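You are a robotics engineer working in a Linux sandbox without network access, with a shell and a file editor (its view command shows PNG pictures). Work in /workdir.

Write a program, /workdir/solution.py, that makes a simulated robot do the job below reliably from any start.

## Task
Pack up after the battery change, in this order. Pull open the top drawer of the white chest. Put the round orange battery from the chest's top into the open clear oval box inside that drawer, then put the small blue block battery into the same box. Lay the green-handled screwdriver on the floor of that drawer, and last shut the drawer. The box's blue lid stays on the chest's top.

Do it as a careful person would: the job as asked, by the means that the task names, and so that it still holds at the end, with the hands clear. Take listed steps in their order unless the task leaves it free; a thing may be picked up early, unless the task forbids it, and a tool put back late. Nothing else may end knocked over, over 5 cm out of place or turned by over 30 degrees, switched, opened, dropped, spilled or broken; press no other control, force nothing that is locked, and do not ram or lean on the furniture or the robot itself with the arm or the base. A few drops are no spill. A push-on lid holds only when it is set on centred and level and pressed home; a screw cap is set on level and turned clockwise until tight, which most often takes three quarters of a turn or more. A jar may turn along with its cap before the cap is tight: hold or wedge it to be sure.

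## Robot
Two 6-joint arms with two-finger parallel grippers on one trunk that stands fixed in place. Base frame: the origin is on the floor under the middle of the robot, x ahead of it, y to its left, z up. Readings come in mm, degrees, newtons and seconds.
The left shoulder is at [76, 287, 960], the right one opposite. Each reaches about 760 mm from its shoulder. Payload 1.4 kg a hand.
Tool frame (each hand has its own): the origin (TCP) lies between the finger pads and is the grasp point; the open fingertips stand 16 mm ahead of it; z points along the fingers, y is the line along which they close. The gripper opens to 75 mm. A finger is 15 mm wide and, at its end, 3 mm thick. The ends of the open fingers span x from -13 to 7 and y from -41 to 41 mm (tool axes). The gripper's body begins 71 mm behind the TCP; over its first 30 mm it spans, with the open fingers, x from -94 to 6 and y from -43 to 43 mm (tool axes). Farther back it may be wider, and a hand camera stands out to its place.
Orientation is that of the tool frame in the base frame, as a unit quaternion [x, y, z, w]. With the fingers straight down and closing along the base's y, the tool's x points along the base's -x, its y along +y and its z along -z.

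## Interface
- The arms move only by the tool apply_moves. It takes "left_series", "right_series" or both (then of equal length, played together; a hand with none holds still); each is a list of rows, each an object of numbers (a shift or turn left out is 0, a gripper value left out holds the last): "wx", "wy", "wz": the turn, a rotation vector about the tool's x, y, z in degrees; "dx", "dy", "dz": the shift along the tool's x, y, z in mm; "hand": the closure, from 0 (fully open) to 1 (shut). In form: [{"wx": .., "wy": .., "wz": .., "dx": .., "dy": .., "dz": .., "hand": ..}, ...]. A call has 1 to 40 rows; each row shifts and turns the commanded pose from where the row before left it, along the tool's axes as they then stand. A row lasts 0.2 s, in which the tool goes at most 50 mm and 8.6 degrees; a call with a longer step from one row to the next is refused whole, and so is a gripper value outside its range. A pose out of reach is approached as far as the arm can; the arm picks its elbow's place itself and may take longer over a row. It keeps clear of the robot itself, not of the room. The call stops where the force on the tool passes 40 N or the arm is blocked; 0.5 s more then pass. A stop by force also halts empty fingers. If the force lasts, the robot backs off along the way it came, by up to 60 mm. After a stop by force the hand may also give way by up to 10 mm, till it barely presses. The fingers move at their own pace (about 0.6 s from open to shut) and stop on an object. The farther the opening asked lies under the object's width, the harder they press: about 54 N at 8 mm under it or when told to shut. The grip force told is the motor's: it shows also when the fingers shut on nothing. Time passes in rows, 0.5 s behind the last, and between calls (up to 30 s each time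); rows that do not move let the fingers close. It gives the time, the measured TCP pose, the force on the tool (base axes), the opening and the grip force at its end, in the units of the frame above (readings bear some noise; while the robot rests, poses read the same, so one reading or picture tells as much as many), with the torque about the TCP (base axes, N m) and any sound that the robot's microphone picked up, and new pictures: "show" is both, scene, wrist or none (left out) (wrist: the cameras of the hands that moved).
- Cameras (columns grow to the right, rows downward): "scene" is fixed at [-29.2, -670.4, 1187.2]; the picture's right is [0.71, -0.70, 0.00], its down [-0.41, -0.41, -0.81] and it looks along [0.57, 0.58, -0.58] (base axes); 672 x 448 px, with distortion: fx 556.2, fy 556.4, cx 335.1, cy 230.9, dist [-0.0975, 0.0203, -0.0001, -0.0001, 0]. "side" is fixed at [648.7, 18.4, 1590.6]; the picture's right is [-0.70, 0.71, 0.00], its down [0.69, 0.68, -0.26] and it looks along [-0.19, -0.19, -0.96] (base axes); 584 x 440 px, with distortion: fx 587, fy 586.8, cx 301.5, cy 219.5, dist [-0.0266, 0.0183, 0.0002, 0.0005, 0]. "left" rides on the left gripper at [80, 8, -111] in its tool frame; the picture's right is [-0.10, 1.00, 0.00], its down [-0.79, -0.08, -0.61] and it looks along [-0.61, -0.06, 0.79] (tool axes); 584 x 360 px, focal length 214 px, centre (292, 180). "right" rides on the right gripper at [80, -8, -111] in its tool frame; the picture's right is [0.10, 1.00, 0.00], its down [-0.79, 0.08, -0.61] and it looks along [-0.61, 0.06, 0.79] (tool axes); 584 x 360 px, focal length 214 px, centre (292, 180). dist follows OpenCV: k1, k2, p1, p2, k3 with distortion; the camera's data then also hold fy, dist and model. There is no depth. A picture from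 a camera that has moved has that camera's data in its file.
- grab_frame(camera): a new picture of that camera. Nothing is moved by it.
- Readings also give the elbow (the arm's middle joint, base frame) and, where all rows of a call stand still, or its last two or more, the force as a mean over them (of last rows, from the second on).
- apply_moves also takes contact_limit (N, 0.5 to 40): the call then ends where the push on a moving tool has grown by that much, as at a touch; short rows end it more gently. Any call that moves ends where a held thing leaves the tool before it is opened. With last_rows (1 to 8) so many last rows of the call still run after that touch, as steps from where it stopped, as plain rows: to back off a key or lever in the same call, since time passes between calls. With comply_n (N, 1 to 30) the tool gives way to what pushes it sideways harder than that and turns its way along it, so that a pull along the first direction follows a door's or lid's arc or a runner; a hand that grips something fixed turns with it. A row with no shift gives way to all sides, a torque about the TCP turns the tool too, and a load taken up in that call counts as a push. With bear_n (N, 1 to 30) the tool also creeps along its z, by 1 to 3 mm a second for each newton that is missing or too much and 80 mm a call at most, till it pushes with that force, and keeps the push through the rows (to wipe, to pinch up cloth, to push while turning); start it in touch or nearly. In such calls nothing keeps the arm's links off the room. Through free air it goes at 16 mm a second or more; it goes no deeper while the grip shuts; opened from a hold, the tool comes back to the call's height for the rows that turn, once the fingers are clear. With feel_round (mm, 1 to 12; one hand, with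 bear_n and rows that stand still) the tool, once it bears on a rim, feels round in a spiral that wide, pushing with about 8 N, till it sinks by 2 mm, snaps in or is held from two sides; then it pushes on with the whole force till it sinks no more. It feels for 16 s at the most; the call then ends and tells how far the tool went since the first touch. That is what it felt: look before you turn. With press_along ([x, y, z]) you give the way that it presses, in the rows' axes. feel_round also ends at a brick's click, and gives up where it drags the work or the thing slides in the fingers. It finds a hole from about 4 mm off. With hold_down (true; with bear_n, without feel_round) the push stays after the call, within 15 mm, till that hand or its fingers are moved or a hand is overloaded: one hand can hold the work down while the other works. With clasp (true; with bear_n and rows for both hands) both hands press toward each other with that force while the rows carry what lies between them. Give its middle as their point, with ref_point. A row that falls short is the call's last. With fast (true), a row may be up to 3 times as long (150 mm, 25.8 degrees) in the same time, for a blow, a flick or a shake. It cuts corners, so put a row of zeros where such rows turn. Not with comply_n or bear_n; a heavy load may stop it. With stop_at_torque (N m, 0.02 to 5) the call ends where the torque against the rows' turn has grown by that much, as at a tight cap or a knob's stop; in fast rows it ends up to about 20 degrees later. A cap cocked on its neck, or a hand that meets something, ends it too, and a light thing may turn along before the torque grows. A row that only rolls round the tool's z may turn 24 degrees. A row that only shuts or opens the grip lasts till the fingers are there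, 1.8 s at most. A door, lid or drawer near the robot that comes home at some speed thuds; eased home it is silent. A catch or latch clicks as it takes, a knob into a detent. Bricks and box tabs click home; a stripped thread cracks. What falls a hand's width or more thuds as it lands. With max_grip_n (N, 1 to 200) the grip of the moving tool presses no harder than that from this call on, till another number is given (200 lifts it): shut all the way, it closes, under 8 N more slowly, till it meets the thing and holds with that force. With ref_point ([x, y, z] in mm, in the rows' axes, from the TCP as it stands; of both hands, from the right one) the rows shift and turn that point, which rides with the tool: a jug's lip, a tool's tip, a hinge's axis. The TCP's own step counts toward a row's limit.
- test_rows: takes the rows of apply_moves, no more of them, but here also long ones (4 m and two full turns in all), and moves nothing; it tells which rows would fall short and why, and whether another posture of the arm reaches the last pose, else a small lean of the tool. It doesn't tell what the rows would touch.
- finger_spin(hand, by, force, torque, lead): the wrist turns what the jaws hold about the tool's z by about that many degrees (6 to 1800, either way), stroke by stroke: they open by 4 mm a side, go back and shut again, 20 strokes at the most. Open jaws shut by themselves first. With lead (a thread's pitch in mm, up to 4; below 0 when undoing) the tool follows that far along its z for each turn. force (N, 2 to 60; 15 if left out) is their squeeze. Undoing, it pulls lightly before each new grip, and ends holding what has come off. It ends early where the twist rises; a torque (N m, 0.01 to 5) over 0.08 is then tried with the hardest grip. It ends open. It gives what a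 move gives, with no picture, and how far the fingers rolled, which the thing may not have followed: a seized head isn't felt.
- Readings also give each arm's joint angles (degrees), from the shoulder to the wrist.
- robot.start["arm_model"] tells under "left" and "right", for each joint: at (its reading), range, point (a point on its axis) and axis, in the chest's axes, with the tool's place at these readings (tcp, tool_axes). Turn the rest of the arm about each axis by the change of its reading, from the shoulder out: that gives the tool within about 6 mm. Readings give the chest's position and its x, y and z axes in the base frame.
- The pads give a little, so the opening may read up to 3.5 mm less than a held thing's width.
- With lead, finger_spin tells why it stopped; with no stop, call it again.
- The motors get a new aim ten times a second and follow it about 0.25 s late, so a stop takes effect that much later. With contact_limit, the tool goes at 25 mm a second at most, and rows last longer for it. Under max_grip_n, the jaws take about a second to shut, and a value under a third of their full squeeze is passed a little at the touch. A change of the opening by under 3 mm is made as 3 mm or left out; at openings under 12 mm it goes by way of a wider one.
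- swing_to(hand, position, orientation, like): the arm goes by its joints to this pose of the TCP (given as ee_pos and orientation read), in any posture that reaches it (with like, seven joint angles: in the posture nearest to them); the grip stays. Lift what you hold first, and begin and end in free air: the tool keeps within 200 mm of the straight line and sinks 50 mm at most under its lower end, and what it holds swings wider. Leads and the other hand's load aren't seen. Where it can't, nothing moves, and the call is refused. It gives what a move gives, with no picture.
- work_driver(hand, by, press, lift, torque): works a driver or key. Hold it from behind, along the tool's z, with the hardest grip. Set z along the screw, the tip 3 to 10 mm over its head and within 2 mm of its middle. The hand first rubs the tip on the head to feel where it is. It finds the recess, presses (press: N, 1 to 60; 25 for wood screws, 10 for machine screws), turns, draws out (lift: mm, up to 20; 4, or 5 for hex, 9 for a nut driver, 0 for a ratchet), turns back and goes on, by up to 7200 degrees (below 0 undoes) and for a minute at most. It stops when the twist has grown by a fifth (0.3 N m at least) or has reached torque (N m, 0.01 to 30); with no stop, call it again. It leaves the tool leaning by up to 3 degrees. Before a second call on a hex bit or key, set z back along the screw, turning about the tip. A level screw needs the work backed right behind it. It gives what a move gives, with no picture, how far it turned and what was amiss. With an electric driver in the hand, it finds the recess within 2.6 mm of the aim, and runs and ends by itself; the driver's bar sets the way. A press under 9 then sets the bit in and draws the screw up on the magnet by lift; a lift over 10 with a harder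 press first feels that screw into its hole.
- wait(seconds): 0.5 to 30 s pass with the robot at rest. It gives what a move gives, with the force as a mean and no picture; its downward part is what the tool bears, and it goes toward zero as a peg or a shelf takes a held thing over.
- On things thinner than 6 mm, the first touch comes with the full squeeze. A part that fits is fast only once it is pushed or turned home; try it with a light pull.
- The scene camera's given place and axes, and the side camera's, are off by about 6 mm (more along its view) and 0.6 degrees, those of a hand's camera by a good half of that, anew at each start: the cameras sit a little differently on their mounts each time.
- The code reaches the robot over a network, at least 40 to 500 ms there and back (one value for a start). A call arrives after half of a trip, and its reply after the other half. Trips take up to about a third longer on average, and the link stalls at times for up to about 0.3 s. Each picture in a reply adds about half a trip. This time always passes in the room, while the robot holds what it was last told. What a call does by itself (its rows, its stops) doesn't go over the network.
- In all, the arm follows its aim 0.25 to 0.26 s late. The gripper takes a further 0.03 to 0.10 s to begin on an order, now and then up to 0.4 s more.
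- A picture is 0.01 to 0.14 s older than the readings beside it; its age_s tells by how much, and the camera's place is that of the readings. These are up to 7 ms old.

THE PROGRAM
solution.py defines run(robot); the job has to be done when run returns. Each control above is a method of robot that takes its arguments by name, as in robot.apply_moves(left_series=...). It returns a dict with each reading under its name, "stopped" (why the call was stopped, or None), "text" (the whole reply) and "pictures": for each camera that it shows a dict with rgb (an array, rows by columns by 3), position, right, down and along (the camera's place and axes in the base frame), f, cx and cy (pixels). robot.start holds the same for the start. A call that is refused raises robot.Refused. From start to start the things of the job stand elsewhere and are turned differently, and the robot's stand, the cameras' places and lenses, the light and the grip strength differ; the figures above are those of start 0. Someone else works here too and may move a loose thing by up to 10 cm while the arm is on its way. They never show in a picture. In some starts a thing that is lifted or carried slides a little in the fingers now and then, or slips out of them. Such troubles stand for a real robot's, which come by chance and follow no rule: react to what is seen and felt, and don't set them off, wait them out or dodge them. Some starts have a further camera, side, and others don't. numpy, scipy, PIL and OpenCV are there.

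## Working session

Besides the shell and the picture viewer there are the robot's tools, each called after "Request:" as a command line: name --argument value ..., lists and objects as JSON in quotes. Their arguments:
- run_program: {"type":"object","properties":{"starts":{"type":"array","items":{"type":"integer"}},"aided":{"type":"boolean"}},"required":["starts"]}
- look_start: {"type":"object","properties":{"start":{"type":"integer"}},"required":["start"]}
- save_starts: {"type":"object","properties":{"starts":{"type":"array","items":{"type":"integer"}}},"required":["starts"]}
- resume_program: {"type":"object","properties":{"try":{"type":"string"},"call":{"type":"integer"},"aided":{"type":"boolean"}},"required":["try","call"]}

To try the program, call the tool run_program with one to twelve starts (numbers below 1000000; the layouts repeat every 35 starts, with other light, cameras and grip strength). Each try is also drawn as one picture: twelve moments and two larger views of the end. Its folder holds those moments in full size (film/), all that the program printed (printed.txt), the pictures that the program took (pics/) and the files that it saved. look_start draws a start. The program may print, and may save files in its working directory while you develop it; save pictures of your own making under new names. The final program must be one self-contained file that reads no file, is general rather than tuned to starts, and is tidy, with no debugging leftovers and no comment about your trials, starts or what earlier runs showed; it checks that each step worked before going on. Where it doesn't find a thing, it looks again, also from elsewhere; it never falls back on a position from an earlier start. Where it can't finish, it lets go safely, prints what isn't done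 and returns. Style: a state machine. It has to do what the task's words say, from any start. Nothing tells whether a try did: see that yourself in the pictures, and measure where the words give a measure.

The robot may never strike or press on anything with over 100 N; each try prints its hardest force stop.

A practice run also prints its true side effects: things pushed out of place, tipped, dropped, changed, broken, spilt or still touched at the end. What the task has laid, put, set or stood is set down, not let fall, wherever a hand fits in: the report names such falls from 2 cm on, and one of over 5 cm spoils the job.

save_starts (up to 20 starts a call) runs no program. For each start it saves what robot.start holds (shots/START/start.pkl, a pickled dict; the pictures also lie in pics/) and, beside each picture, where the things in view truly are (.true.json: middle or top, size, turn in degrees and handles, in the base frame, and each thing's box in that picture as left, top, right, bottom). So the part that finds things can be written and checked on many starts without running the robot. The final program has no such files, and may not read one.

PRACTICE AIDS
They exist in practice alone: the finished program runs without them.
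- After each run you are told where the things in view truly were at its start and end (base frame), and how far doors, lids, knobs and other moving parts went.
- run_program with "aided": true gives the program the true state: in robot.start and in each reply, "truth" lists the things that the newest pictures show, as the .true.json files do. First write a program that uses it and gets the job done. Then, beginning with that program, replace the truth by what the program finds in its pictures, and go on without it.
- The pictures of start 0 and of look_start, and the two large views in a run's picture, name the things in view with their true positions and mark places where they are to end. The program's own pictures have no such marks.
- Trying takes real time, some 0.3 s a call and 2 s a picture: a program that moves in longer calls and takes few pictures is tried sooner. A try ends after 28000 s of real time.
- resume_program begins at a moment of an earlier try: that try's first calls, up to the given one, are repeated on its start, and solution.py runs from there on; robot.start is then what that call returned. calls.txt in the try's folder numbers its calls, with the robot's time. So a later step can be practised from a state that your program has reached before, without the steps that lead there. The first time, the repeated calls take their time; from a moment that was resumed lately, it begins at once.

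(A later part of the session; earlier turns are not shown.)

```bash
cd /workdir && ls && wc -l src/*.py && cat src/a_kin.py src/b_world.py
```

```text
__pycache__
aims.py
audit.py
build.sh
cache.py
cam.py
data.pkl
data2.pkl
dev.py
dl.py
e1.py
e2.py
e3.py
e4.py
ed.py
fit2.py
fit3.py
fit4.py
fit5.py
fit6.py
fit7.py
fitb.py
fitb2.py
fitf.py
fitm.py
hv.py
kin.py
lay.py
lib0.py
lib1.py
mkd.py
mkd2.py
mont.py
near.py
o0.txt
o1.txt
old
pics
reach.py
reg.pkl
regall.py
rp.py
runs
rv.py
shots
solution.py
src
start0
summ.py
t1.py
t10.py
t11.py
t12.py
t13.py
t14.py
t15.py
t16.py
t17.py
t18.py
t19.py
t2.py
t20.py
t21.py
t22.py
t23.py
t24.py
t25.py
t26.py
t27.py
t28.py
t29.py
t3.py
t30.py
t31.py
t4.py
t5.py
t6.py
t7.py
t8.py
t9.py
tr.py
v
views.pkl
vote.py
vote2.py
vote3.py
vw.py
   238 src/a_kin.py
    97 src/b_world.py
   307 src/c_view.py
   286 src/d_arm.py
   132 src/e_eyes.py
   275 src/f_things.py
   240 src/g_plan.py
   415 src/h_job.py
    79 src/x_dev.py
  2069 total
from collections import Counter
from types import SimpleNamespace

import cv2
import numpy as np
from scipy import ndimage
from scipy.optimize import minimize
from scipy.spatial.distance import cdist
from scipy.spatial.transform import Rotation

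# ---------------------------------------------------------------- small geometry

UP = np.array([0.0, 0.0, 1.0])


def turn(axis, degrees):
    """Rotation matrices about a coordinate axis (0, 1, 2) for any array of angles."""
    a = np.radians(np.asarray(degrees, float))
    i, j = (axis + 1) % 3, (axis + 2) % 3
    m = np.zeros(a.shape + (3, 3))
    m[..., axis, axis] = 1
    m[..., i, i] = m[..., j, j] = np.cos(a)
    m[..., j, i] = np.sin(a)
    m[..., i, j] = -np.sin(a)
    return m


def spin(vector):
    """Rotation matrix of a rotation vector in degrees."""
    return Rotation.from_rotvec(vector, degrees=True).as_matrix()


def spin_of(matrix):
    return Rotation.from_matrix(matrix).as_rotvec(degrees=True)


def unit(v):
    v = np.asarray(v, float)
    return v / np.maximum(np.linalg.norm(v, axis=-1, keepdims=True), 1e-9)


def heading(degrees):
    return turn(2, degrees)[..., 0]


def wrap(degrees, period=360.0):
    return (degrees + period / 2) % period - period / 2


def combos(*values):
    """Every combination of the given values, one array for each."""
    return [g.ravel() for g in np.meshgrid(*[np.asarray(v, float) for v in values], indexing="ij")]


def line(a, b, step):
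    a, b = np.asarray(a, float), np.asarray(b, float)
    return np.linspace(a, b, int(np.ceil(np.linalg.norm(b - a) / step)) + 1)


class Frame:
    """A rigid frame: its origin and its axes, given in the frame above it."""

    def __init__(self, origin=(0, 0, 0), R=np.eye(3)):
        self.origin, self.R = np.array(origin, float), np.array(R, float)

    @property
    def yaw(self):
        return float(np.degrees(np.arctan2(self.R[1, 0], self.R[0, 0])))

    def outward(self, points):
        points = np.asarray(points)
        kind = np.result_type(points.dtype, np.float32)
        return points @ self.R.T.astype(kind) + self.origin.astype(kind)

    def inward(self, points):
        points = np.asarray(points)
        kind = np.result_type(points.dtype, np.float32)
        return (points - self.origin.astype(kind)) @ self.R.astype(kind)

    def carrying(self, other):
        return Frame(self.outward(other.origin), self.R @ other.R)

    def inverse(self):
        return Frame(self.inward(np.zeros(3)), self.R.T)

    def nudged(self, change, pivot):
        """This frame after a shift (mm) and a turn (degrees) about a pivot."""
        R = spin(change[3:6])
        return Frame(pivot + change[:3] + R @ (self.origin - pivot), R @ self.R)


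def level(x, y, z, yaw):
    return Frame((x, y, z), turn(2, yaw))


def rigid_motions(points, pivot):
    """How points move for each unit of a shift and a turn about a pivot: (n, 6, 3)."""
    turns = np.radians(np.cross(np.eye(3), (points - pivot)[:, None]))
    return np.concatenate([np.broadcast_to(np.eye(3), turns.shape), turns], 1)


def box_distance(points, low, high):
    low, high = np.asarray(low, np.float32), np.asarray(high, np.float32)
    x, y, z = [np.abs(points[..., k] - (low[k] + high[k]) / 2) - (high[k] - low[k]) / 2 for k in range(3)]
    outside = np.sqrt(np.maximum(x, 0) ** 2 + np.maximum(y, 0) ** 2 + np.maximum(z, 0) ** 2)
    return outside + np.minimum(np.maximum(np.maximum(x, y), z), 0)


def oval_distance(points, length, width):
    """Level distance from the outline of an oval lying along x; below zero inside."""
    return np.hypot(np.maximum(np.abs(points[..., 0]) - (length - width) / 2, 0), points[..., 1]) - width / 2


def oval_points(length, width, heights, n=24):
    a = np.radians(np.linspace(-90, 90, n))
    half = np.stack([(length - width) / 2 + width / 2 * np.cos(a), width / 2 * np.sin(a)], -1)
    return np.array([(x, y, z) for z in heights for x, y in np.vstack([half, -half])])


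# ---------------------------------------------------------------- the arms' kinematics

SIDES = ("left", "right")
JOINTS = [0, 1, 3, 4, 5, 6]                      # the readings that belong to real joints
Q_LOW = np.array([-146.0, -86, 15, -86, 6, -116])
Q_HIGH = np.array([170.0, 117, 172, 86, 174, 116])
UPPER_ARM = 264.0
FOREARM = np.array([-60.0, 0, 245])
WRIST = 74.0
TOOL = np.array([44.0, 0, 166.3])
TIP = 16.0                                       # fingertips ahead of the TCP
FULL_OPEN = 75.0
LINKS = 11                                       # spheres that cover an arm without its hand


def mirror(side):
    return 1.0 if side == "right" else -1.0


def arm_base(side):
    return np.array([60.0, -300 * mirror(side), 960])


def chain(side, q):
    """Points and frames of shoulder, elbow, wrist pitch, wrist yaw and tool."""
    q, s = np.asarray(q, float), mirror(side)
    yaw = turn(2, s * q[..., 0])
    upper = yaw @ turn(1, q[..., 1])
    fore = upper @ turn(1, q[..., 2])
    wrist = fore @ turn(1, q[..., 3])
    tool = wrist @ turn(0, s * (q[..., 4] - 90)) @ turn(2, s * q[..., 5])
    points = [arm_base(side) + 20 * yaw[..., 0]]
    points.append(points[-1] + UPPER_ARM * upper[..., 2])
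    points.append(points[-1] + fore @ FOREARM)
    points.append(points[-1] + WRIST * wrist[..., 2])
    points.append(points[-1] + tool @ TOOL)
    return points, [upper, fore, wrist, tool]


def forward(side, q):
    points, frames = chain(side, q)
    return points[-1], frames[-1]


def inverse(side, p, R):
    """Joint angles for tool poses in the base frame, and the millimetres of reach that each leaves."""
    s, fore = mirror(side), np.linalg.norm(FOREARM)
    w = p - R @ TOOL - arm_base(side)
    yaw = np.degrees(np.arctan2(w[..., 1], w[..., 0]))
    m = turn(2, -yaw) @ R
    pitch = np.arctan2(m[..., 0, 2], m[..., 2, 2]) % (2 * np.pi)
    swing = -np.degrees(np.arcsin(np.clip(m[..., 1, 2], -1, 1)))
    roll = np.degrees(np.arctan2(m[..., 1, 0], m[..., 1, 1]))
    out = np.hypot(w[..., 0], w[..., 1]) - 20 - WRIST * np.sin(pitch)
    up = w[..., 2] - WRIST * np.cos(pitch)
    c = (out ** 2 + up ** 2 - UPPER_ARM ** 2 - fore ** 2) / (2 * UPPER_ARM * fore)
    bend = np.arccos(np.clip(c, -1, 1))
    shoulder = np.degrees(np.arctan2(out, up) - np.arctan2(fore * np.sin(bend), UPPER_ARM + fore * np.cos(bend)))
    elbow = np.degrees(bend + np.arctan2(-FOREARM[0], FOREARM[2]))
    q = np.stack([s * yaw, shoulder, elbow, np.degrees(pitch) - shoulder - elbow, 90 + s * swing, s * roll], -1)
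    return q, UPPER_ARM + fore - np.hypot(out, up)


def sag(q):
    """Degrees by which the links give under their own weight."""
    slopes = np.sin(np.radians(np.cumsum(np.asarray(q)[..., 1:4], -1) - [0, 14, 0]))
    return slopes @ np.array([[0, 0.41, 0, 0, 0, 0], [0, 0.25, 0.31, 0, 0, 0], [0, 0.08, 0.1, 0.66, 0, 0]])


def joint_motions(side, q):
    """The tool's shift and turn for one degree of each joint, as columns."""
    (shoulder, elbow, pitch, yaw, tcp), (upper, _, wrist, tool) = chain(side, q)
    s = mirror(side)
    axes = np.array([s * UP, upper[:, 1], upper[:, 1], upper[:, 1], s * wrist[:, 0], s * tool[:, 2]])
    levers = tcp - np.array([arm_base(side), shoulder, elbow, pitch, yaw, yaw])
    return np.hstack([np.radians(np.cross(axes, levers)), axes]).T


def hand_spheres(width):
    """The hand's outline as spheres (x, y, z, radius) in the tool frame, fingertips first."""
    out = []
    for z, back, thick in ((15, -7, 3), (8, -12, 4), (0, -19, 5.5), (-8, -27, 7), (-16, -35, 9), (-25, -45, 12),
                           (-34, -58, 16), (-42, -70, 19), (-50, -85, 23), (-58, -95, 26), (-67, -95, 28)):
        for x in line([5], [back], 11)[:, 0]:
            slim = thick * np.interp(x, (back, 5), (0.6 if z > -45 else 0.85, 1))
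            for s in (-1, 1):
                out.append((x, s * (width / 2 + slim - 1), z, 1))
                if z > -10 or x == back:
                    out.append((x, s * (width / 2 + 1), z, 1))
    out += [(x, y, z, 8) for x in (-86, -65, -44, -23, -2) for y in (-35, 0, 35) for z in (-79, -90)]
    out += [(-78, 0, -98, 14)] + [(-44, 0, z, 31) for z in (-110, -135)]
    out += [(x, 0, -119, 7) for x in range(0, 80, 15)] + [(87, y, -120, 16) for y in (-8, 8)]
    return np.array(out, np.float32)


def arm_spheres(side, q, width, extra=None):
    """Centres (..., n, 3) and radii of spheres that cover an arm, its hand and what that holds."""
    (shoulder, elbow, pitch, yaw, tcp), (_, fore, wrist, tool) = chain(side, q)
    links = [(shoulder + t * (elbow - shoulder), r) for t, r in ((0.35, 30), (0.55, 30), (0.78, 30), (1, 52))]
    links += [(elbow + fore @ np.array([-60.0, 0, z]), r) for z, r in ((40, 54), (95, 46), (150, 38), (200, 36))]
    links += [(pitch, 40), (yaw, 36), (yaw - 58 * wrist[..., 0], 38)]
    local = hand_spheres(width) if extra is None else np.vstack([hand_spheres(width), extra])
    hand = tcp[..., None, :] + local[:, :3] @ np.swapaxes(tool, -1, -2)
    centres = np.concatenate([hand, np.stack([c for c, _ in links], -2)], -2)
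    return centres.astype(np.float32), np.concatenate([local[:, 3], [r for _, r in links]]).astype(np.float32)


PLATE = ((-92, -442, 788), (172, 442, 842))
COLUMN_RADIUS = 78.0


def body_distance(points):
    """Distance from the robot's plate, column, mast and arm bases."""
    x, y, z = points[..., 0], points[..., 1], points[..., 2]
    column = np.maximum(np.hypot(x, y) - COLUMN_RADIUS, z - 800)
    mast = np.hypot(x + 45, y) - 40
    bases = np.maximum(np.hypot(x - 60, np.abs(y) - 300) - 45, z - 985)
    head = box_distance(points, (-110, -130, 1380), (80, 130, 1700))
    return np.minimum.reduce([box_distance(points, *PLATE), column, mast, bases, head])


# ---------------------------------------------------------------- the chest and its corner
# Once the chest is found, all places are given in its frame: the origin is on the floor under
# the middle of the fronts, x runs to the right along them, y into the chest, z up.

HALF_WIDTH, DEPTH, TOP = 239.0, 386.6, 603.0
FRONT_LOW, FRONT_HIGH, FRONT_THICK = 402.0, 584.0, 18.0
HANDLE = np.array([2.5, -33, 492])
INNER_HALF, OUTER_HALF, INNER_FRONT, INNER_BACK, WALL_TOP, FLOOR = 186.0, 204.0, 36.0, 362.0, 532.4, 425.0
TRAVEL = 300.0
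BOX_LENGTH, BOX_WIDTH, BOX_TOP, BOX_FLOOR = 181.0, 96.0, 523.0, 427.0


def handle_point(offset, opening=0.0):
    """The middle of the bowed bar, so far along it from the handle's centre."""
    offset = np.asarray(offset, float)
    return HANDLE + np.stack([offset, 14 * (offset / 60) ** 2 - opening, 0 * offset], -1)


class World:
    """What is known of the room; all of it comes from the pictures and readings of this run."""

    def __init__(self):
        self.robot = None                        # the robot's base frame
        self.opening = 0.0
        self.doubt = 0.5                         # how far the opening may be off
        self.box = None
        self.things = {}
        self.clutter = np.zeros((0, 3))          # spots of the drawer's floor where something else lies

    def solids(self, opening=None):
        """The chest and its top drawer as boxes."""
        d = self.opening if opening is None else opening
        boxes = [((-HALF_WIDTH, 0, 0), (HALF_WIDTH, DEPTH, TOP))]
        if d > 1:
            boxes += [((-HALF_WIDTH, -d, FRONT_LOW), (HALF_WIDTH, FRONT_THICK - d, FRONT_HIGH)),
                      ((-OUTER_HALF, -d, FRONT_LOW), (OUTER_HALF, INNER_FRONT - d, WALL_TOP)),
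                      ((-OUTER_HALF, -d, FRONT_LOW), (OUTER_HALF, 0, FLOOR)),
                      ((-OUTER_HALF, -d, FRONT_LOW), (-INNER_HALF, 0, WALL_TOP)),
                      ((INNER_HALF, -d, FRONT_LOW), (OUTER_HALF, 0, WALL_TOP))]
        if d > 60:
            boxes[0] = (-HALF_WIDTH, 0, FRONT_HIGH + 1), (HALF_WIDTH, DEPTH, TOP)
            boxes += [((-HALF_WIDTH, 0, 0), (HALF_WIDTH, DEPTH, FLOOR)),
                      ((-HALF_WIDTH, 0, 0), (-INNER_HALF, DEPTH, TOP)),
                      ((INNER_HALF, 0, 0), (HALF_WIDTH, DEPTH, TOP)),
                      ((-HALF_WIDTH, INNER_BACK - d, 0), (HALF_WIDTH, DEPTH, TOP))]
        return boxes

    def move_drawer(self, opening):
        """Takes the drawer to a new opening, with what lies in it."""
        shift = Frame((0, self.opening - opening, 0))
        self.opening, self.doubt = opening, 4.0
        self.box = self.box and shift.carrying(self.box)
        self.clutter = shift.outward(self.clutter)
        for thing in self.things.values():
            if thing.place is not None and thing.place.origin[2] < FRONT_HIGH:
                thing.place = shift.carrying(thing.place)

    def fixed_distance(self, points, opening=None, handle=True):
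        """Distance from the furniture and the walls of its corner."""
        if self.robot is None:
            return points[..., 2] - TOP - 100
        d = self.opening if opening is None else opening
        walls = np.minimum(points[..., 0] + HALF_WIDTH + 8, DEPTH + 8 - points[..., 1])
        near = points[..., 2] < TOP + 70
        result = np.minimum(walls, points[..., 2] - TOP)
        points, gap = points[near], walls[near]
        lower_handles, lock = ((-68, -39, 100), (68, 0, 316)), ((-204, -d, 548), (-180, 62 - d, 574))
        for low, high in self.solids(d) + [lower_handles, lock] + [((-68, -39 - d, 485), (68, -d, 499))] * handle:
            gap = np.minimum(gap, box_distance(points, low, high))
        result[near] = gap
        return result

    def loose_distance(self, points, skip=()):
        """Distance from the box and the other things on and in the chest."""
        near = points[..., 2] < TOP + 70
        result = points[..., 2] - TOP - 25
        points, gap = points[near], np.full(near.sum(), 99, np.float32)
        if self.box is not None and self.box not in skip:
            wall = np.abs(oval_distance(self.box.inward(points), BOX_LENGTH, BOX_WIDTH) + 1.5) - 1.5
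            above = points[..., 2] - BOX_TOP
            gap = np.minimum(gap, np.where(above > 0, np.hypot(np.maximum(wall, 0), above), wall))
        for thing in self.things.values():
            if thing not in skip and thing.place is not None:
                gap = np.minimum(gap, thing.distance(points))
        result[near] = gap
        return result

    def in_box(self, thing):
        spot = self.box.inward(thing.place.origin)
        return oval_distance(spot, BOX_LENGTH, BOX_WIDTH) < -3 and thing.place.origin[2] < BOX_TOP

    def caught(self, points):
        """Which points lie over the chest's top or the open drawer, where what falls is not lost."""
        x, y = np.abs(points[..., 0]), points[..., 1]
        return np.where(y > 0, x < HALF_WIDTH - 8, (x < INNER_HALF - 8) & (y > INNER_FRONT - self.opening))
```

```bash
cd /workdir && cat src/c_view.py src/d_arm.py
```

```text
# ---------------------------------------------------------------- pictures and edges

STEP, GAP, BAR, DARK = range(4)                  # the kinds of edge that are looked for
NAVY, BLUE, ORANGE, GREEN = range(4)             # the things' colours


def camera_frame(picture):
    axes = np.column_stack([picture[k] for k in ("right", "down", "along")])
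    return Frame(picture["position"], Rotation.from_matrix(axes).as_matrix())


def white_of(picture):
    """The colour that a camera gives to the room's pale, neutral surfaces."""
    pixels = np.asarray(picture["rgb"], np.float32)[::3, ::3, :3].reshape(-1, 3)
    return np.median(pixels[pixels.sum(1) >= np.percentile(pixels.sum(1), 60)], 0) + 1


class View:
    """A picture with its camera."""

    def __init__(self, picture, frame, white):
        self.frame = frame
        self.focal = np.array([picture["f"], picture.get("fy", picture["f"])], float)
        self.centre = np.array([picture["cx"], picture["cy"]], float) - 0.5
        self.bend = np.array(picture.get("dist", (0, 0)), float)[:2]
        soft = cv2.GaussianBlur(np.asarray(picture["rgb"], np.float32)[..., :3], (0, 0), 0.6) / white
        r, g, b = np.moveaxis(np.log(soft / np.percentile(soft[::3, ::3, 1], 80) + 0.08), -1, 0)
        self.log = np.dstack([0.3 * r + 0.5 * g + 0.2 * b, r - g, b - g]).astype(np.float32)
        self.hidden = np.zeros(r.shape, np.uint8)

    def tint(self, kind):
        """How strongly each pixel shows one of the things' colours; about 1 on the thing."""
        red, blue = self.log[..., 1], self.log[..., 2]
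        if kind == NAVY:
            return (blue - 3 * np.abs(red) - 0.15) / 0.8
        if kind == BLUE:
            return np.minimum((-red - 0.1 * blue) / 0.2, blue / 0.42)
        if kind == ORANGE:
            return np.minimum(red / 0.44, (red - blue) / 0.8)
        return np.minimum(-red / 0.8, -blue / 0.34)

    def project(self, points):
        local = self.frame.inward(points)
        flat = local[..., :2] / np.maximum(local[..., 2:], 1e-3)
        r2 = np.minimum((flat ** 2).sum(-1, keepdims=True), 2)
        return flat * (1 + self.bend[0] * r2 + self.bend[1] * r2 ** 2) * self.focal + self.centre

    def rays(self, pixels):
        bent = (np.asarray(pixels, float) - self.centre) / self.focal
        flat = bent
        for _ in range(6):
            r2 = (flat ** 2).sum(-1, keepdims=True)
            flat = bent / (1 + self.bend[0] * r2 + self.bend[1] * r2 ** 2)
        return np.concatenate([flat, np.ones_like(flat[..., :1])], -1) @ self.frame.R.T

    def on_level(self, pixels, z):
        d = self.rays(pixels)
        return self.frame.origin + d * (z - self.frame.origin[2]) / np.minimum(d[..., 2:], -1e-3)

    def depth(self, points):
        return self.frame.inward(points)[..., 2]

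    def sample(self, image, pixels):
        flat = np.clip(pixels, -9, 3000).astype(np.float32).reshape(len(pixels), -1, 2)
        out = cv2.remap(image, flat, None, cv2.INTER_LINEAR, borderMode=cv2.BORDER_REPLICATE)
        return out.reshape(pixels.shape[:-1] + image.shape[2:])

    def usable(self, pixels, border=3):
        h, w = self.hidden.shape
        u, v = np.moveaxis(np.rint(np.clip(pixels, -9, 3000)).astype(int), -1, 0)
        inside = (u >= border) & (u < w - border) & (v >= border) & (v < h - border)
        return inside & (self.hidden[np.clip(v, 0, h - 1), np.clip(u, 0, w - 1)] == 0)

    def shows(self, points, world=None):
        """Which points are in the picture and not behind the robot or the furniture."""
        points = np.asarray(points, float)
        seen = self.usable(self.project(points)) & (self.depth(points) > 25)
        return seen if world is None else seen & in_sight(self.frame.origin, points, world)

    def hide(self, points, grow):
        """Masks the outline of a convex part."""
        front = points[self.depth(points) > 8]
        if len(front) > 2:
            hull = cv2.convexHull(np.clip(self.project(front), -3000, 3000).astype(np.int32))
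            cv2.fillConvexPoly(self.hidden, hull, 1)
            cv2.polylines(self.hidden, [hull], True, 1, 2 * grow + 1)

    def hide_spheres(self, centres, radii):
        for pixel, depth, radius in zip(self.project(centres), self.depth(centres), radii):
            if depth > radius and np.abs(pixel).max() < 2000:
                cv2.circle(self.hidden, tuple(pixel.astype(int)), int(self.focal[0] * radius / depth), 1, -1)


def in_sight(eye, points, world):
    """Whether the furniture leaves the line from an eye to each point free."""
    way = np.where(np.abs(points - eye) < 1e-6, 1e-6, points - eye)
    free = np.ones(way.shape[:-1], bool)
    for low, high in world.solids():
        a, b = (np.add(low, 1.5) - eye) / way, (np.subtract(high, 1.5) - eye) / way
        enter, leave = np.minimum(a, b).max(-1), np.maximum(a, b).min(-1)
        free &= ~((enter < leave) & (enter < 1) & (leave > 0))
    return free


def find_edges(view, pixels, normals, kinds, reach, widths=None):
    """The best few edges of its kind along each normal: their offsets in pixels and their scores (0 to 1)."""
    kinds = np.broadcast_to(kinds, len(pixels))
    offsets = np.arange(-reach - 6, reach + 6.1, 0.5)
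    tangents = normals[:, ::-1] * [1, -1]
    spots = pixels[:, None] + offsets[:, None] * normals[:, None]
    strips = spots[:, :, None] + np.array([-3, -1.5, 0, 1.5, 3])[:, None] * tangents[:, None, None]
    values = view.sample(view.log, strips)
    profile = values.mean(2)

    def slope(signal, sigma):
        return 2 * ndimage.gaussian_filter1d(signal, 2 * sigma, axis=1, order=1)

    def dip(signal, sigma):
        return (2 * sigma) ** 2 * ndimage.gaussian_filter1d(signal, 2 * sigma, axis=1, order=2)

    lengthwise = ndimage.gaussian_filter1d(values[:, :, 3:, 0].mean(2) - values[:, :, :2, 0].mean(2), 2, axis=1) / 4.5
    across = slope(profile, 1.0)
    response = np.sqrt(across[..., 0] ** 2 + 0.4 * (across[..., 1:] ** 2).sum(-1)) - 1.2 * np.abs(lengthwise)
    response /= 0.018
    response[kinds == DARK] = across[kinds == DARK, :, 0] / 0.1
    for k in np.flatnonzero((kinds == GAP) | (kinds == BAR)):
        sigma = float(np.clip(0.45 * widths[k], 0.8, 3.5))
        light = profile[k:k + 1, :, 0]
        response[k] = (dip(light, sigma) - 0.6 * sigma * np.abs(slope(light, sigma)))[0] / 0.02
    response = np.where(view.usable(spots), np.maximum(response, 0), 0)
    peak = response == ndimage.maximum_filter1d(response, 7, axis=1)
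    scores = np.where(peak, response ** 2 / (response ** 2 + 1), 0)
    before, after = np.roll(response, 1, 1), np.roll(response, -1, 1)
    exact = offsets + 0.25 * np.clip((after - before) / np.maximum(2 * response - before - after, 1e-6), -1, 1)
    best = np.argsort(-scores[:, 12:-12], axis=1)[:, :max(3, int(reach // 4))] + 12
    return np.take_along_axis(exact, best, 1), np.take_along_axis(scores, best, 1)


def edge_motion(view, points, tangents, motions):
    """Pixels, normals, and how far each edge point moves along its normal for each motion (n, k, 3)."""
    pixels = view.project(points)
    along = unit(view.project(points + 0.5 * tangents) - pixels)
    normals = along[:, ::-1] * [1, -1]
    moved = (view.project(points[:, None] + 0.02 * motions) - pixels[:, None]) / 0.02
    return pixels, normals, (moved * normals[:, None]).sum(-1)


def settle(change, J, found, scores, prior, mean, blurs):
    """Weighted fit of a change to the edges nearest to it; gives it with its information and support."""
    for blur in blurs:
        miss = found - (J @ change)[:, None]
        pull = scores * np.exp(-0.5 * (miss / blur) ** 2)
        pull /= pull.sum(1, keepdims=True) + 0.15
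        weight = pull.sum(1) / (3 * blur ** 2)
        information = (J.T * weight) @ J
        change = np.linalg.solve(information + prior, J.T @ ((pull * found).sum(1) / (3 * blur ** 2)) + prior @ mean)
    support = (scores * np.exp(-0.5 * ((found - (J @ change)[:, None]) / 1.2) ** 2)).max(1)
    return change, information, support


# ---------------------------------------------------------------- placing a camera by the chest's edges

def chest_lines(opening):
    """The chest's straight edges: (from, to, kind, whether the drawer carries it)."""
    w, d = HALF_WIDTH, opening
    lines = [((-w, y, TOP), (w, y, TOP), STEP, 0) for y in (0, DEPTH)]
    lines += [((x, 0, TOP), (x, DEPTH, TOP), STEP, 0) for x in (-w, w)]
    lines += [((w, DEPTH, 40), (w, DEPTH, TOP), STEP, 0), ((-w, 0, 33), (w, 0, 33), STEP, 0)]
    lines += [((x, 0, 33), (x, 0, TOP if d < 5 else FRONT_LOW), STEP, 0) for x in (-w, w)]
    for lower in (0, 184, 372):
        bow = handle_point(np.linspace(-58, 58, 5)) - lower * UP
        lines += [(a, b, BAR, lower == 0) for a, b in zip(bow, bow[1:])]
    if d < 5:
        lines += [((-w, 0, z), (w, 0, z), GAP, 0) for z in (FRONT_HIGH + 1, FRONT_LOW - 1)]
    else:
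        lines += [((-w, y, z), (w, y, z), STEP, 1) for y, z in ((0, FRONT_HIGH), (FRONT_THICK, FRONT_HIGH), (0, FRONT_LOW))]
        lines += [((x, 0, FRONT_LOW), (x, 0, FRONT_HIGH), STEP, 1) for x in (-w, w)]
        lines += [((-w, 0, FRONT_HIGH + 2), (w, 0, FRONT_HIGH + 2), STEP, 0)]
    if d >= 60:
        lines += [((x, INNER_FRONT, WALL_TOP), (x, d, WALL_TOP), STEP, 1)
                  for x in (-OUTER_HALF, -INNER_HALF, INNER_HALF, OUTER_HALF)]
        lines += [((-INNER_HALF, INNER_FRONT, WALL_TOP), (INNER_HALF, INNER_FRONT, WALL_TOP), STEP, 1)]
    return lines


def chest_outline(world, view):
    """Points on the chest's edges that a view shows: (points, tangents, kinds, on the drawer)."""
    parts = []
    lines = chest_lines(world.opening)
    rows = [line(a, b, 1.5)[2:-2] - [0, moves * world.opening, 0] for a, b, _, moves in lines]
    seen = np.split(view.shows(np.vstack(rows), world), np.cumsum([len(r) for r in rows]))
    for (a, b, kind, moves), points, shown in zip(lines, rows, seen):
        points = points[shown]
        if len(points) > 3:
            run = np.r_[0, np.cumsum(np.minimum(np.linalg.norm(np.diff(view.project(points), axis=0), axis=1), 9))]
            points = points[np.searchsorted(run, np.arange(min(4, run[-1] / 2), run[-1], 9))]
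            parts.append(np.hstack([points, np.tile([*unit(np.subtract(b, a)), kind, moves], (len(points), 1))]))
    parts = np.vstack(parts + [np.zeros((0, 8))])
    return parts[:, :3], parts[:, 3:6], parts[:, 6].astype(int), parts[:, 7]


def register(view, world, pivot, covariance):
    """Fits a camera's place (shift, turn about the pivot) and the drawer's opening to the chest's edges.

    Gives the change of these seven, the information on it, and how well each edge point agrees.
    """
    frame, opening, prior = view.frame, world.opening, np.linalg.inv(covariance)
    none = np.zeros(7)

    def measure(change, reach=None):
        view.frame, world.opening = frame.nudged(change, pivot), max(opening + change[6], 0)
        points, tangents, kinds, moves = chest_outline(world, view)
        if len(points) < 12:
            return None
        motions = -np.concatenate([rigid_motions(points, pivot + change[:3]), moves[:, None, None] * [0, 1.0, 0]], 1)
        pixels, normals, J = edge_motion(view, points, tangents, motions)
        reach = reach or int(np.clip(2.6 * np.percentile(np.sqrt(((J @ covariance) * J).sum(1)), 80), 8, 56))
        widths = np.where(kinds == BAR, 9, 2) * view.focal[0] / view.depth(points)
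        return (J, *find_edges(view, pixels, normals, kinds, reach, widths), reach)

    def merit(fit):
        return (fit[2] - 0.25).sum() - 1.5 * fit[0] @ prior @ fit[0]

    def polish(change):
        for blurs in ((3, 2.5, 2, 1.5), (1.5, 1.2, 1, 0.8, 0.8)):
            near = measure(change, 8)
            if near is None:
                return none, np.zeros((7, 7)), np.zeros(1)
            step, information, support = settle(none, *near[:3], prior, -change, blurs)
            change = change + step
        return change, information, support

    starts, first = [none], measure(none)
    if first is not None:
        J, found, scores, reach = first
        blur, rng = max(2.0, reach / 14), np.random.default_rng(0)
        table = (scores[:, None] * np.exp(-0.5 * ((found[:, None] - np.arange(-reach, reach + 1)[:, None]) / blur) ** 2)).max(-1)
        table[:, [0, -1]] = 0
        draws = rng.normal(size=(6000, 7)) @ np.linalg.cholesky(covariance).T * rng.uniform(0.3, 1.4, (6000, 1))
        votes = table[np.arange(len(J)), np.clip(np.rint(draws @ J.T).astype(int) + reach, 0, 2 * reach)].sum(1)
        rough = [settle(s, J, found, scores, prior, none, (blur, blur, 2, 2, 1.5)) for s in [none, *draws[np.argsort(-votes)[:12]]]]
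        starts = []
        for change, _, _ in sorted(rough, key=merit, reverse=True):
            if len(starts) < 3 and all(np.abs(J @ (change - c)).mean() > 1 for c in starts):
                starts.append(change)
    best = max(map(polish, starts), key=merit)
    view.frame, world.opening = frame, opening
    return best


def edge_pieces(view):
    """Short pieces of the picture's edges, laid onto the level of the chest's top: (x, y, direction, weight)."""
    light = cv2.GaussianBlur(view.log[..., 0], (0, 0), 1.0)
    gx, gy = cv2.Sobel(light, cv2.CV_32F, 1, 0) / 8, cv2.Sobel(light, cv2.CV_32F, 0, 1) / 8
    size = np.hypot(gx, gy)
    even = np.minimum(size, 0.02) / (size + 1e-6)
    xx, xy, yy = [cv2.GaussianBlur(a * b * even ** 2, (0, 0), 3) for a, b in ((gx, gx), (gx, gy), (gy, gy))]
    angle = 0.5 * np.arctan2(2 * xy, xx - yy)
    order = np.hypot(xx - yy, 2 * xy) / (xx + yy + 1e-9)
    v, u = np.nonzero((size > 0.004) & (order > 0.55))
    pixels, normals = np.stack([u, v], -1).astype(float), np.stack([np.cos(angle[v, u]), np.sin(angle[v, u])], -1)
    sides = [ndimage.map_coordinates(size, (pixels + s * normals).T[::-1], order=1) for s in (-1, 1)]
    keep = (size[v, u] >= np.maximum(*sides)) & view.usable(pixels) & (unit(view.rays(pixels))[:, 2] < -0.25)
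    pixels, normals, strength = pixels[keep], normals[keep], size[v, u][keep] / 0.008
    points = view.on_level(pixels, TOP)
    along = view.on_level(pixels + normals[:, ::-1] * [1, -1], TOP) - points
    weight = np.linalg.norm(along, axis=1) * strength ** 2 / (1 + strength ** 2)
    return points[:, 0], points[:, 1], np.degrees(np.arctan2(along[:, 1], along[:, 0])), weight


def chest_guesses(views, count=10):
    """Places of the chest in the base frame whose top fits the edges of these views and bears the blue lid."""
    cell, n = 7.0, 380
    half = np.rint(np.array([HALF_WIDTH, DEPTH / 2]) / cell).astype(int)
    pieces = [edge_pieces(v) for v in views]
    lid = np.vstack([v.on_level(np.argwhere((v.tint(NAVY) > 0.6) & (v.hidden == 0))[:, ::-1], TOP) for v in views])

    def chart(x, y, yaw, weights=None):
        c, s = np.cos(np.radians(yaw)), np.sin(np.radians(yaw))
        span = [[-n * cell / 2, n * cell / 2]] * 2
        return np.histogram2d(c * x + s * y, c * y - s * x, n, span, weights=weights)[0].astype(np.float32)
< truncated lines 284-304 >
...and all(np.linalg.norm(middle - m) > 25 or abs(wrap(yaw - a, 180)) > 6 for m, a in chosen):
            chosen.append((middle, yaw))
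    places = [level(*(middle - DEPTH / 2 * heading(yaw + flip + 90)), yaw + flip) for middle, yaw in chosen for flip in (0, 180)]
    return [p for p in places if p.inward(np.zeros(3))[1] < DEPTH / 4]


# ---------------------------------------------------------------- moving an arm

class Trouble(Exception):
    """A step did not work out; the state machine decides what follows."""


class NoWay(Trouble):
    """An arm has not moved, since no free way leads to its goal."""


JOINT_LAG = np.array([0.12, 0.72, 0.2, 0.28, 0.25, 0.15])    # degrees that friction holds a joint back
JOINT_GIVE = np.array([0.5, 1.0, 2.0, 1.5, 0.8, 0.8])        # and how much farther a free joint may trail its command
JOINT_COST = np.array([1.0, 1.0, 0.7, 0.5, 0.4, 0.25])
FOLDED = np.array([0.0, -45, 100, 72, 90, 0])
FIRST_DOUBT = np.r_[0.2, 0.2, 0.25, 2.5, 2, 2.7, 12, 12, 7, [0.7] * 3, [2.7] * 3, [0.3] * 3]   # joints, base, camera
POSTURE_DOUBT = np.r_[0.1, 0.04, 0.04, 0.1, 0.08, 0.08, 1.1, 1.1, 0.5, [0] * 9]


def joint_line(a, b, step=2.0):
    return np.linspace(a, b, int(np.ceil(np.max(np.abs(b - a) * JOINT_COST) / step)) + 1)


class Arm:
    """One arm: its readings, the angles last commanded, and how it truly stands against its readings.

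    Angles are true ones, with the joints' offsets and sag in them, unless they are called the motors'.
    """

    def __init__(self, robot, side, world):
        self.robot, self.side, self.world = robot, side, world
        self.other = None
        self.held, self.hold = None, None        # the thing in the hand and its place in the tool frame
        self.rng = np.random.default_rng(0)
        self.read(robot.start)
        self.aim = self.motors.copy()
        self.lag = JOINT_LAG.copy()
        self.taut = np.zeros(6)                  # which way the command pulls at each joint, from -1 to 1
        self.rest = FOLDED
        self.offsets = np.zeros(6)
        self.base = Frame()
        self.mount = self.reading.inverse().carrying(camera_frame(robot.start["pictures"][side]))
        self.covariance = np.diag(FIRST_DOUBT ** 2)
        self.last_seen = self.motors

    def read(self, reply):
        self.reply = reply
        self.reading = Frame(reply[self.side + "_ee_pos"], Rotation.from_quat(reply[self.side + "_orientation"]).as_matrix())
        coarse = np.array(reply[self.side + "_joint angles"], float)[JOINTS]
        J = joint_motions(self.side, coarse)[:3]
        self.motors = coarse + J.T @ np.linalg.solve(J @ J.T + 4 * np.eye(3), self.reading.origin - forward(self.side, coarse)[0])
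        self.width = float(reply[self.side + "_grip_width"])

    @property
    def q(self):
        return self.motors + self.offsets + sag(self.motors)

    @property
    def load(self):
        return self.held and self.held.spheres_at(self.hold)

    def to_motors(self, q):
        return q - self.offsets - sag(q)

    def tool(self, q=None):
        return self.base.carrying(Frame(*forward(self.side, self.q if q is None else q)))

    def solve(self, p, R):
        """Joint angles for tool poses, and about how many mm each leaves to the end of the arm's reach."""
        q, reserve = inverse(self.side, self.base.inward(p), self.base.R.T @ R)
        motors = self.to_motors(q)
        return q, np.minimum(reserve, 3 * np.delete(np.minimum(motors - Q_LOW, Q_HIGH - motors), 2, -1).min(-1))

    def camera_motions(self):
        """The camera's shift and turn about the TCP for each unit of the 18 calibration values, as columns."""
        tool = self.tool()
        joints = np.kron(np.eye(2), self.base.R) @ joint_motions(self.side, self.q)
        base, mount = np.eye(6), np.kron(np.eye(2), tool.R)
        base[:3] = rigid_motions(tool.origin[None], self.base.outward(arm_base(self.side)))[0].T
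        mount[:3, 3:] = tool.R @ rigid_motions(np.zeros((1, 3)), self.mount.origin)[0, 3:].T
        return np.hstack([joints, base, mount])

    def doubt(self):
        """How far the TCP may be from where it is believed to be."""
        H = self.camera_motions()[:3, :12]
        return float(np.sqrt(np.trace(H @ self.covariance[:12, :12] @ H.T)))

    def calibrate(self, change):
        self.offsets = self.offsets + change[:6]
        self.base = self.base.nudged(change[6:12], self.base.outward(arm_base(self.side)))
        self.mount = self.mount.nudged(change[12:], self.mount.origin)

    def clearance(self, q, width, load, other, ground=None, skip=(), **drawer):
        """Free distance from the room and from the robot itself; fingers and load may come down to the ground."""
        centres, radii = arm_spheres(self.side, q, width, load)
        points = self.base.outward(centres)
        room = self.world.loose_distance(points, skip)
        if ground is not None:
            low = radii < 2
            low[len(hand_spheres(width)):-LINKS] = True
            points[:, low, 2] = np.maximum(points[:, low, 2], ground + 30)
        room = np.minimum(room, self.world.fixed_distance(points, **drawer)) - radii
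        coarse = np.flatnonzero((radii > 5) | (np.arange(len(radii)) % 7 == 0))
        centres, radii = centres[:, coarse], radii[coarse]
        own = body_distance(centres) - radii
        own[:, -LINKS:2 - LINKS] = 1e3
        others, sizes = arm_spheres(self.other.side, other, self.other.width)
        keep = (sizes > 10) | (np.arange(len(sizes)) % 12 == 0)
        gaps = cdist(centres.reshape(-1, 3), others[keep]) - sizes[keep] - 20
        own = np.minimum(own, gaps.min(1).reshape(own.shape) - radii)
        folded = np.linalg.norm(centres[:, :-LINKS, None] - centres[:, None, -LINKS:4 - LINKS], axis=-1) - 42
        return room.min(1), np.minimum(own.min(1), (folded.min(2) - radii[:-LINKS]).min(1))

    def route(self, goal, margin, over_chest):
        """Joint angles that lead to the goal through free air, or None."""
        start, load = self.q, self.load
        ends = np.array([start, goal])
        room, own = self.clearance(ends, self.width, load, self.other.q)

        def free(path):
            away = np.abs((path[:, None] - ends) * JOINT_COST).max(-1)
            r, o = self.clearance(path, self.width, load, self.other.q)
            fine = (r >= np.minimum(margin, (room - 2 + away).min(-1))) & (o >= np.minimum(12, (own - 2 + away).min(-1)))
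            if over_chest:
                tcp = self.base.outward(forward(self.side, path)[0])
                fine &= (self.world.caught(tcp) | (away.min(1) < 3)) & (tcp[:, 2] < TOP + 110)
            return fine.all()

        def join(nodes):
            return np.vstack([joint_line(a, b, 1.0) for a, b in zip(nodes, nodes[1:])])

        def nearest(tree, q):
            return int(np.argmin(np.linalg.norm((np.array([node for node, _ in tree]) - q) * JOINT_COST, axis=1)))

        def branch(tree, n):
            return [] if n is None else [tree[n][0]] + branch(tree, tree[n][1])

        def shortened(path):
            for _ in range(60):
                a, b = np.sort(self.rng.integers(len(path), size=2))
                cut = joint_line(path[a], path[b], 1.0)
                if len(cut) < b - a and free(cut):
                    path = np.vstack([path[:a], cut, path[b + 1:]])
            return path

        if free(join(ends)):
            return join(ends)
        drawn_in = np.where([0, 1, 1, 1, 0, 0], FOLDED, ends) - ends
        for share in (0.15, 0.3, 0.5, 0.75, 1.0):
            path = join([start, *(ends + share * drawn_in), goal])
            if free(path):
                return shortened(path)
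        low, high = Q_LOW + [8, 8, 14, 8, 8, 8], Q_HIGH - 8
        low[0], high[0] = ends[:, 0].min() - 25, ends[:, 0].max() + 25
        trees = [[(start, None)], [(goal, None)]]
        for k in range(1500):
            grow, meet = trees[k % 2], trees[1 - k % 2]
            sample = start + self.rng.random() * (goal - start) + self.rng.random() ** 2 * drawn_in[0] * (not over_chest)
            sample = np.clip(sample + self.rng.normal(size=6) * (8 + k / 50) / np.sqrt(JOINT_COST), low, high)
            i = nearest(grow, sample)
            way = sample - grow[i][0]
            sample = grow[i][0] + way * min(1, self.rng.uniform(3, 25) / np.linalg.norm(way * JOINT_COST))
            if not free(joint_line(grow[i][0], sample)):
                continue
            grow.append((sample, i))
            j = nearest(meet, sample)
            if free(joint_line(sample, meet[j][0])):
                halves = branch(grow, len(grow) - 1), branch(meet, j)
                return shortened(join(halves[k % 2][::-1] + halves[1 - k % 2]))
        return None

    def command(self, rows, **options):
        """Plays rows. False if they were cut short; the command then starts anew from where the arm is."""
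        self.read(self.robot.apply_moves(**{self.side + "_series": rows}, **options))
        if self.reply["stopped"] or "out of reach" in self.reply["text"]:
            self.aim, self.taut = self.motors.copy(), np.zeros(6)
            return False
        return True

    def send(self, aims, step, **options):
        """Leads the command along the motors' angles, at most so many mm a row. True if the arm went all the way."""
        aims = np.clip(aims, Q_LOW - 0.8, Q_HIGH + 0.8)
        dense = np.vstack([joint_line(a, b, 0.15)[1:] for a, b in zip([self.aim, *aims], aims)] + [aims[-1]])
        ps, Rs = forward(self.side, dense)
        angles = np.degrees(np.arccos(np.clip(((Rs[1:] * Rs[:-1]).sum((1, 2)) - 1) / 2, -1, 1)))
        run = np.r_[0, np.cumsum(np.maximum(np.linalg.norm(np.diff(ps, axis=0), axis=1), 5.5 * angles))]
        p, R = forward(self.side, self.aim)
        rows, ends, k = [], [], -1
        while k < len(dense) - 1:
            here = run[max(k, 0)]
            k = max(k + 1, np.searchsorted(run, here + min(step, 12 + here, 7 + 0.45 * (run[-1] - here)), "right") - 1)
            values = [*(R.T @ (ps[k] - p)), *spin_of(R.T @ Rs[k])]
            rows.append(dict(zip(("dx", "dy", "dz", "wx", "wy", "wz"), map(float, values))))
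            ends.append(dense[k])
            p, R = ps[k], Rs[k]
        rows, ends = rows + [dict(dx=0.0)], ends + ends[-1:]
        for first in range(0, len(rows), 40):
            self.aim = ends[first:first + 40][-1]
            if not self.command(rows[first:first + 40], **options):
                return False
        return True

    def trailing(self):
        """How far the joints trail their command beyond what friction explains."""
        return np.clip(self.aim - self.motors - self.taut * self.lag, -JOINT_GIVE, JOINT_GIVE)

    def follow(self, path, step, **options):
        """Moves along joint angles; the command leads each joint by as much as friction holds it back."""
        goals, trailing, aims = self.to_motors(np.array(path, float)), self.trailing(), []
        for before, goal in zip([self.motors, *goals], goals):
            self.taut = np.clip(self.taut + (goal - before) * JOINT_COST / 0.05, -1, 1)
            aims.append(goal + trailing + self.taut * self.lag)
        return self.send(aims, step, **options)

    def travel(self, goal, step=38.0, margin=22.0):
        """Goes to joint angles by a way that keeps clear of everything, and with a load over the chest."""
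        for _ in range(3):
            ways = (self.route(goal, room, over) for over in [True] * bool(self.held) + [False] for room in (margin, 15.0, 7.0)[:3 - over])
            path = next((way for way in ways if way is not None), None)
            if path is None:
                raise NoWay(f"the {self.side} arm finds no free way")
            if self.follow(path, step):
                return
            self.check_load()
            reached = np.argmin(np.abs((path - self.q) * JOINT_COST).max(-1))
            self.follow(path[max(reached - 4, 0):reached + 1][::-1], 15)
        raise Trouble(f"the {self.side} arm is held up on its way")

    def slide(self, p, R, step=15.0, **options):
        """Moves the tool in a straight line. True if nothing stopped it."""
        tool = self.tool()
        w = spin_of(tool.R.T @ R)
        t = np.linspace(0, 1, int(max(np.linalg.norm(p - tool.origin) / 3, np.linalg.norm(w))) + 2)[1:, None]
        q, reserve = self.solve(tool.origin + t * (p - tool.origin), tool.R @ spin(t * w))
        if reserve.min() < -12:
            raise Trouble(f"the {self.side} arm can't reach that far")
        q[:, 2] = np.maximum(q[:, 2], Q_LOW[2] + 4)
        arrived = self.follow(q, step, **options)
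        self.check_load()
        return arrived

    def trim(self, p, R, tolerance=1.3, tries=4):
        """Takes out what friction has left between the tool and its pose; gives the distance that remains."""
        goal = self.solve(p, R)[0]
        goal[2] = max(goal[2], Q_LOW[2] + 4)
        for _ in range(tries):
            if np.linalg.norm(self.tool().origin - p) < tolerance:
                break
            taut, trailing = self.taut, self.trailing()
            if not self.follow([np.where(np.abs(goal - self.q) * JOINT_COST > 0.06, goal, self.q)], 8):
                break
            self.lag = np.clip(self.lag + 0.2 * (self.trailing() - trailing) * (self.taut - taut), 0.3 * JOINT_LAG, 2 * JOINT_LAG)
        return float(np.linalg.norm(self.tool().origin - p))

    def urge(self, shift, **options):
        """Shifts the command on, so that the soft arm pulls or pushes harder. True if nothing stopped it."""
        p, R = forward(self.side, self.aim)
        q, reserve = inverse(self.side, p + line((0, 0, 0), shift, 3)[1:] @ self.base.R, R)
        fine = np.minimum.accumulate((reserve > 0.5) & (q > Q_LOW - 0.8).all(1) & (q < Q_HIGH + 0.8).all(1))
        return fine.any() and self.send(q[fine], 10, **options) and fine.all()

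    def relax(self):
        """Brings the command back to where the arm is, so that it no longer pulls or pushes."""
        self.taut = np.zeros(6)
        self.send([self.motors], 15)

    def grip(self, width):
        self.command([{"hand": float(np.clip(1 - width / FULL_OPEN, 0, 1))}])

    def check_load(self):
        """Notices when the fingers have shut on nothing, which means that the held thing is gone."""
        if self.held and self.reply["stopped"]:
            self.read(self.robot.wait(seconds=1.0))
        if self.held and self.width < 6:
            lost, self.held = self.held, None
            raise Trouble(f"the {lost.name} slipped out of the {self.side} hand")

    def park(self):
        """Folds the arm and turns it out of the way."""
        q = np.tile(FOLDED, (13, 1))
        q[:, 0] = np.linspace(-60, 60, 13)
        room, own = self.clearance(q, self.width, self.load, self.other.q)
        self.rest = q[np.argmax(np.minimum(room, 70) + np.minimum(own, 30) - 0.3 * np.abs(q[:, 0]))]
        if np.abs(self.rest - self.q).max() > 12:
            self.travel(self.rest, margin=35.0)
```

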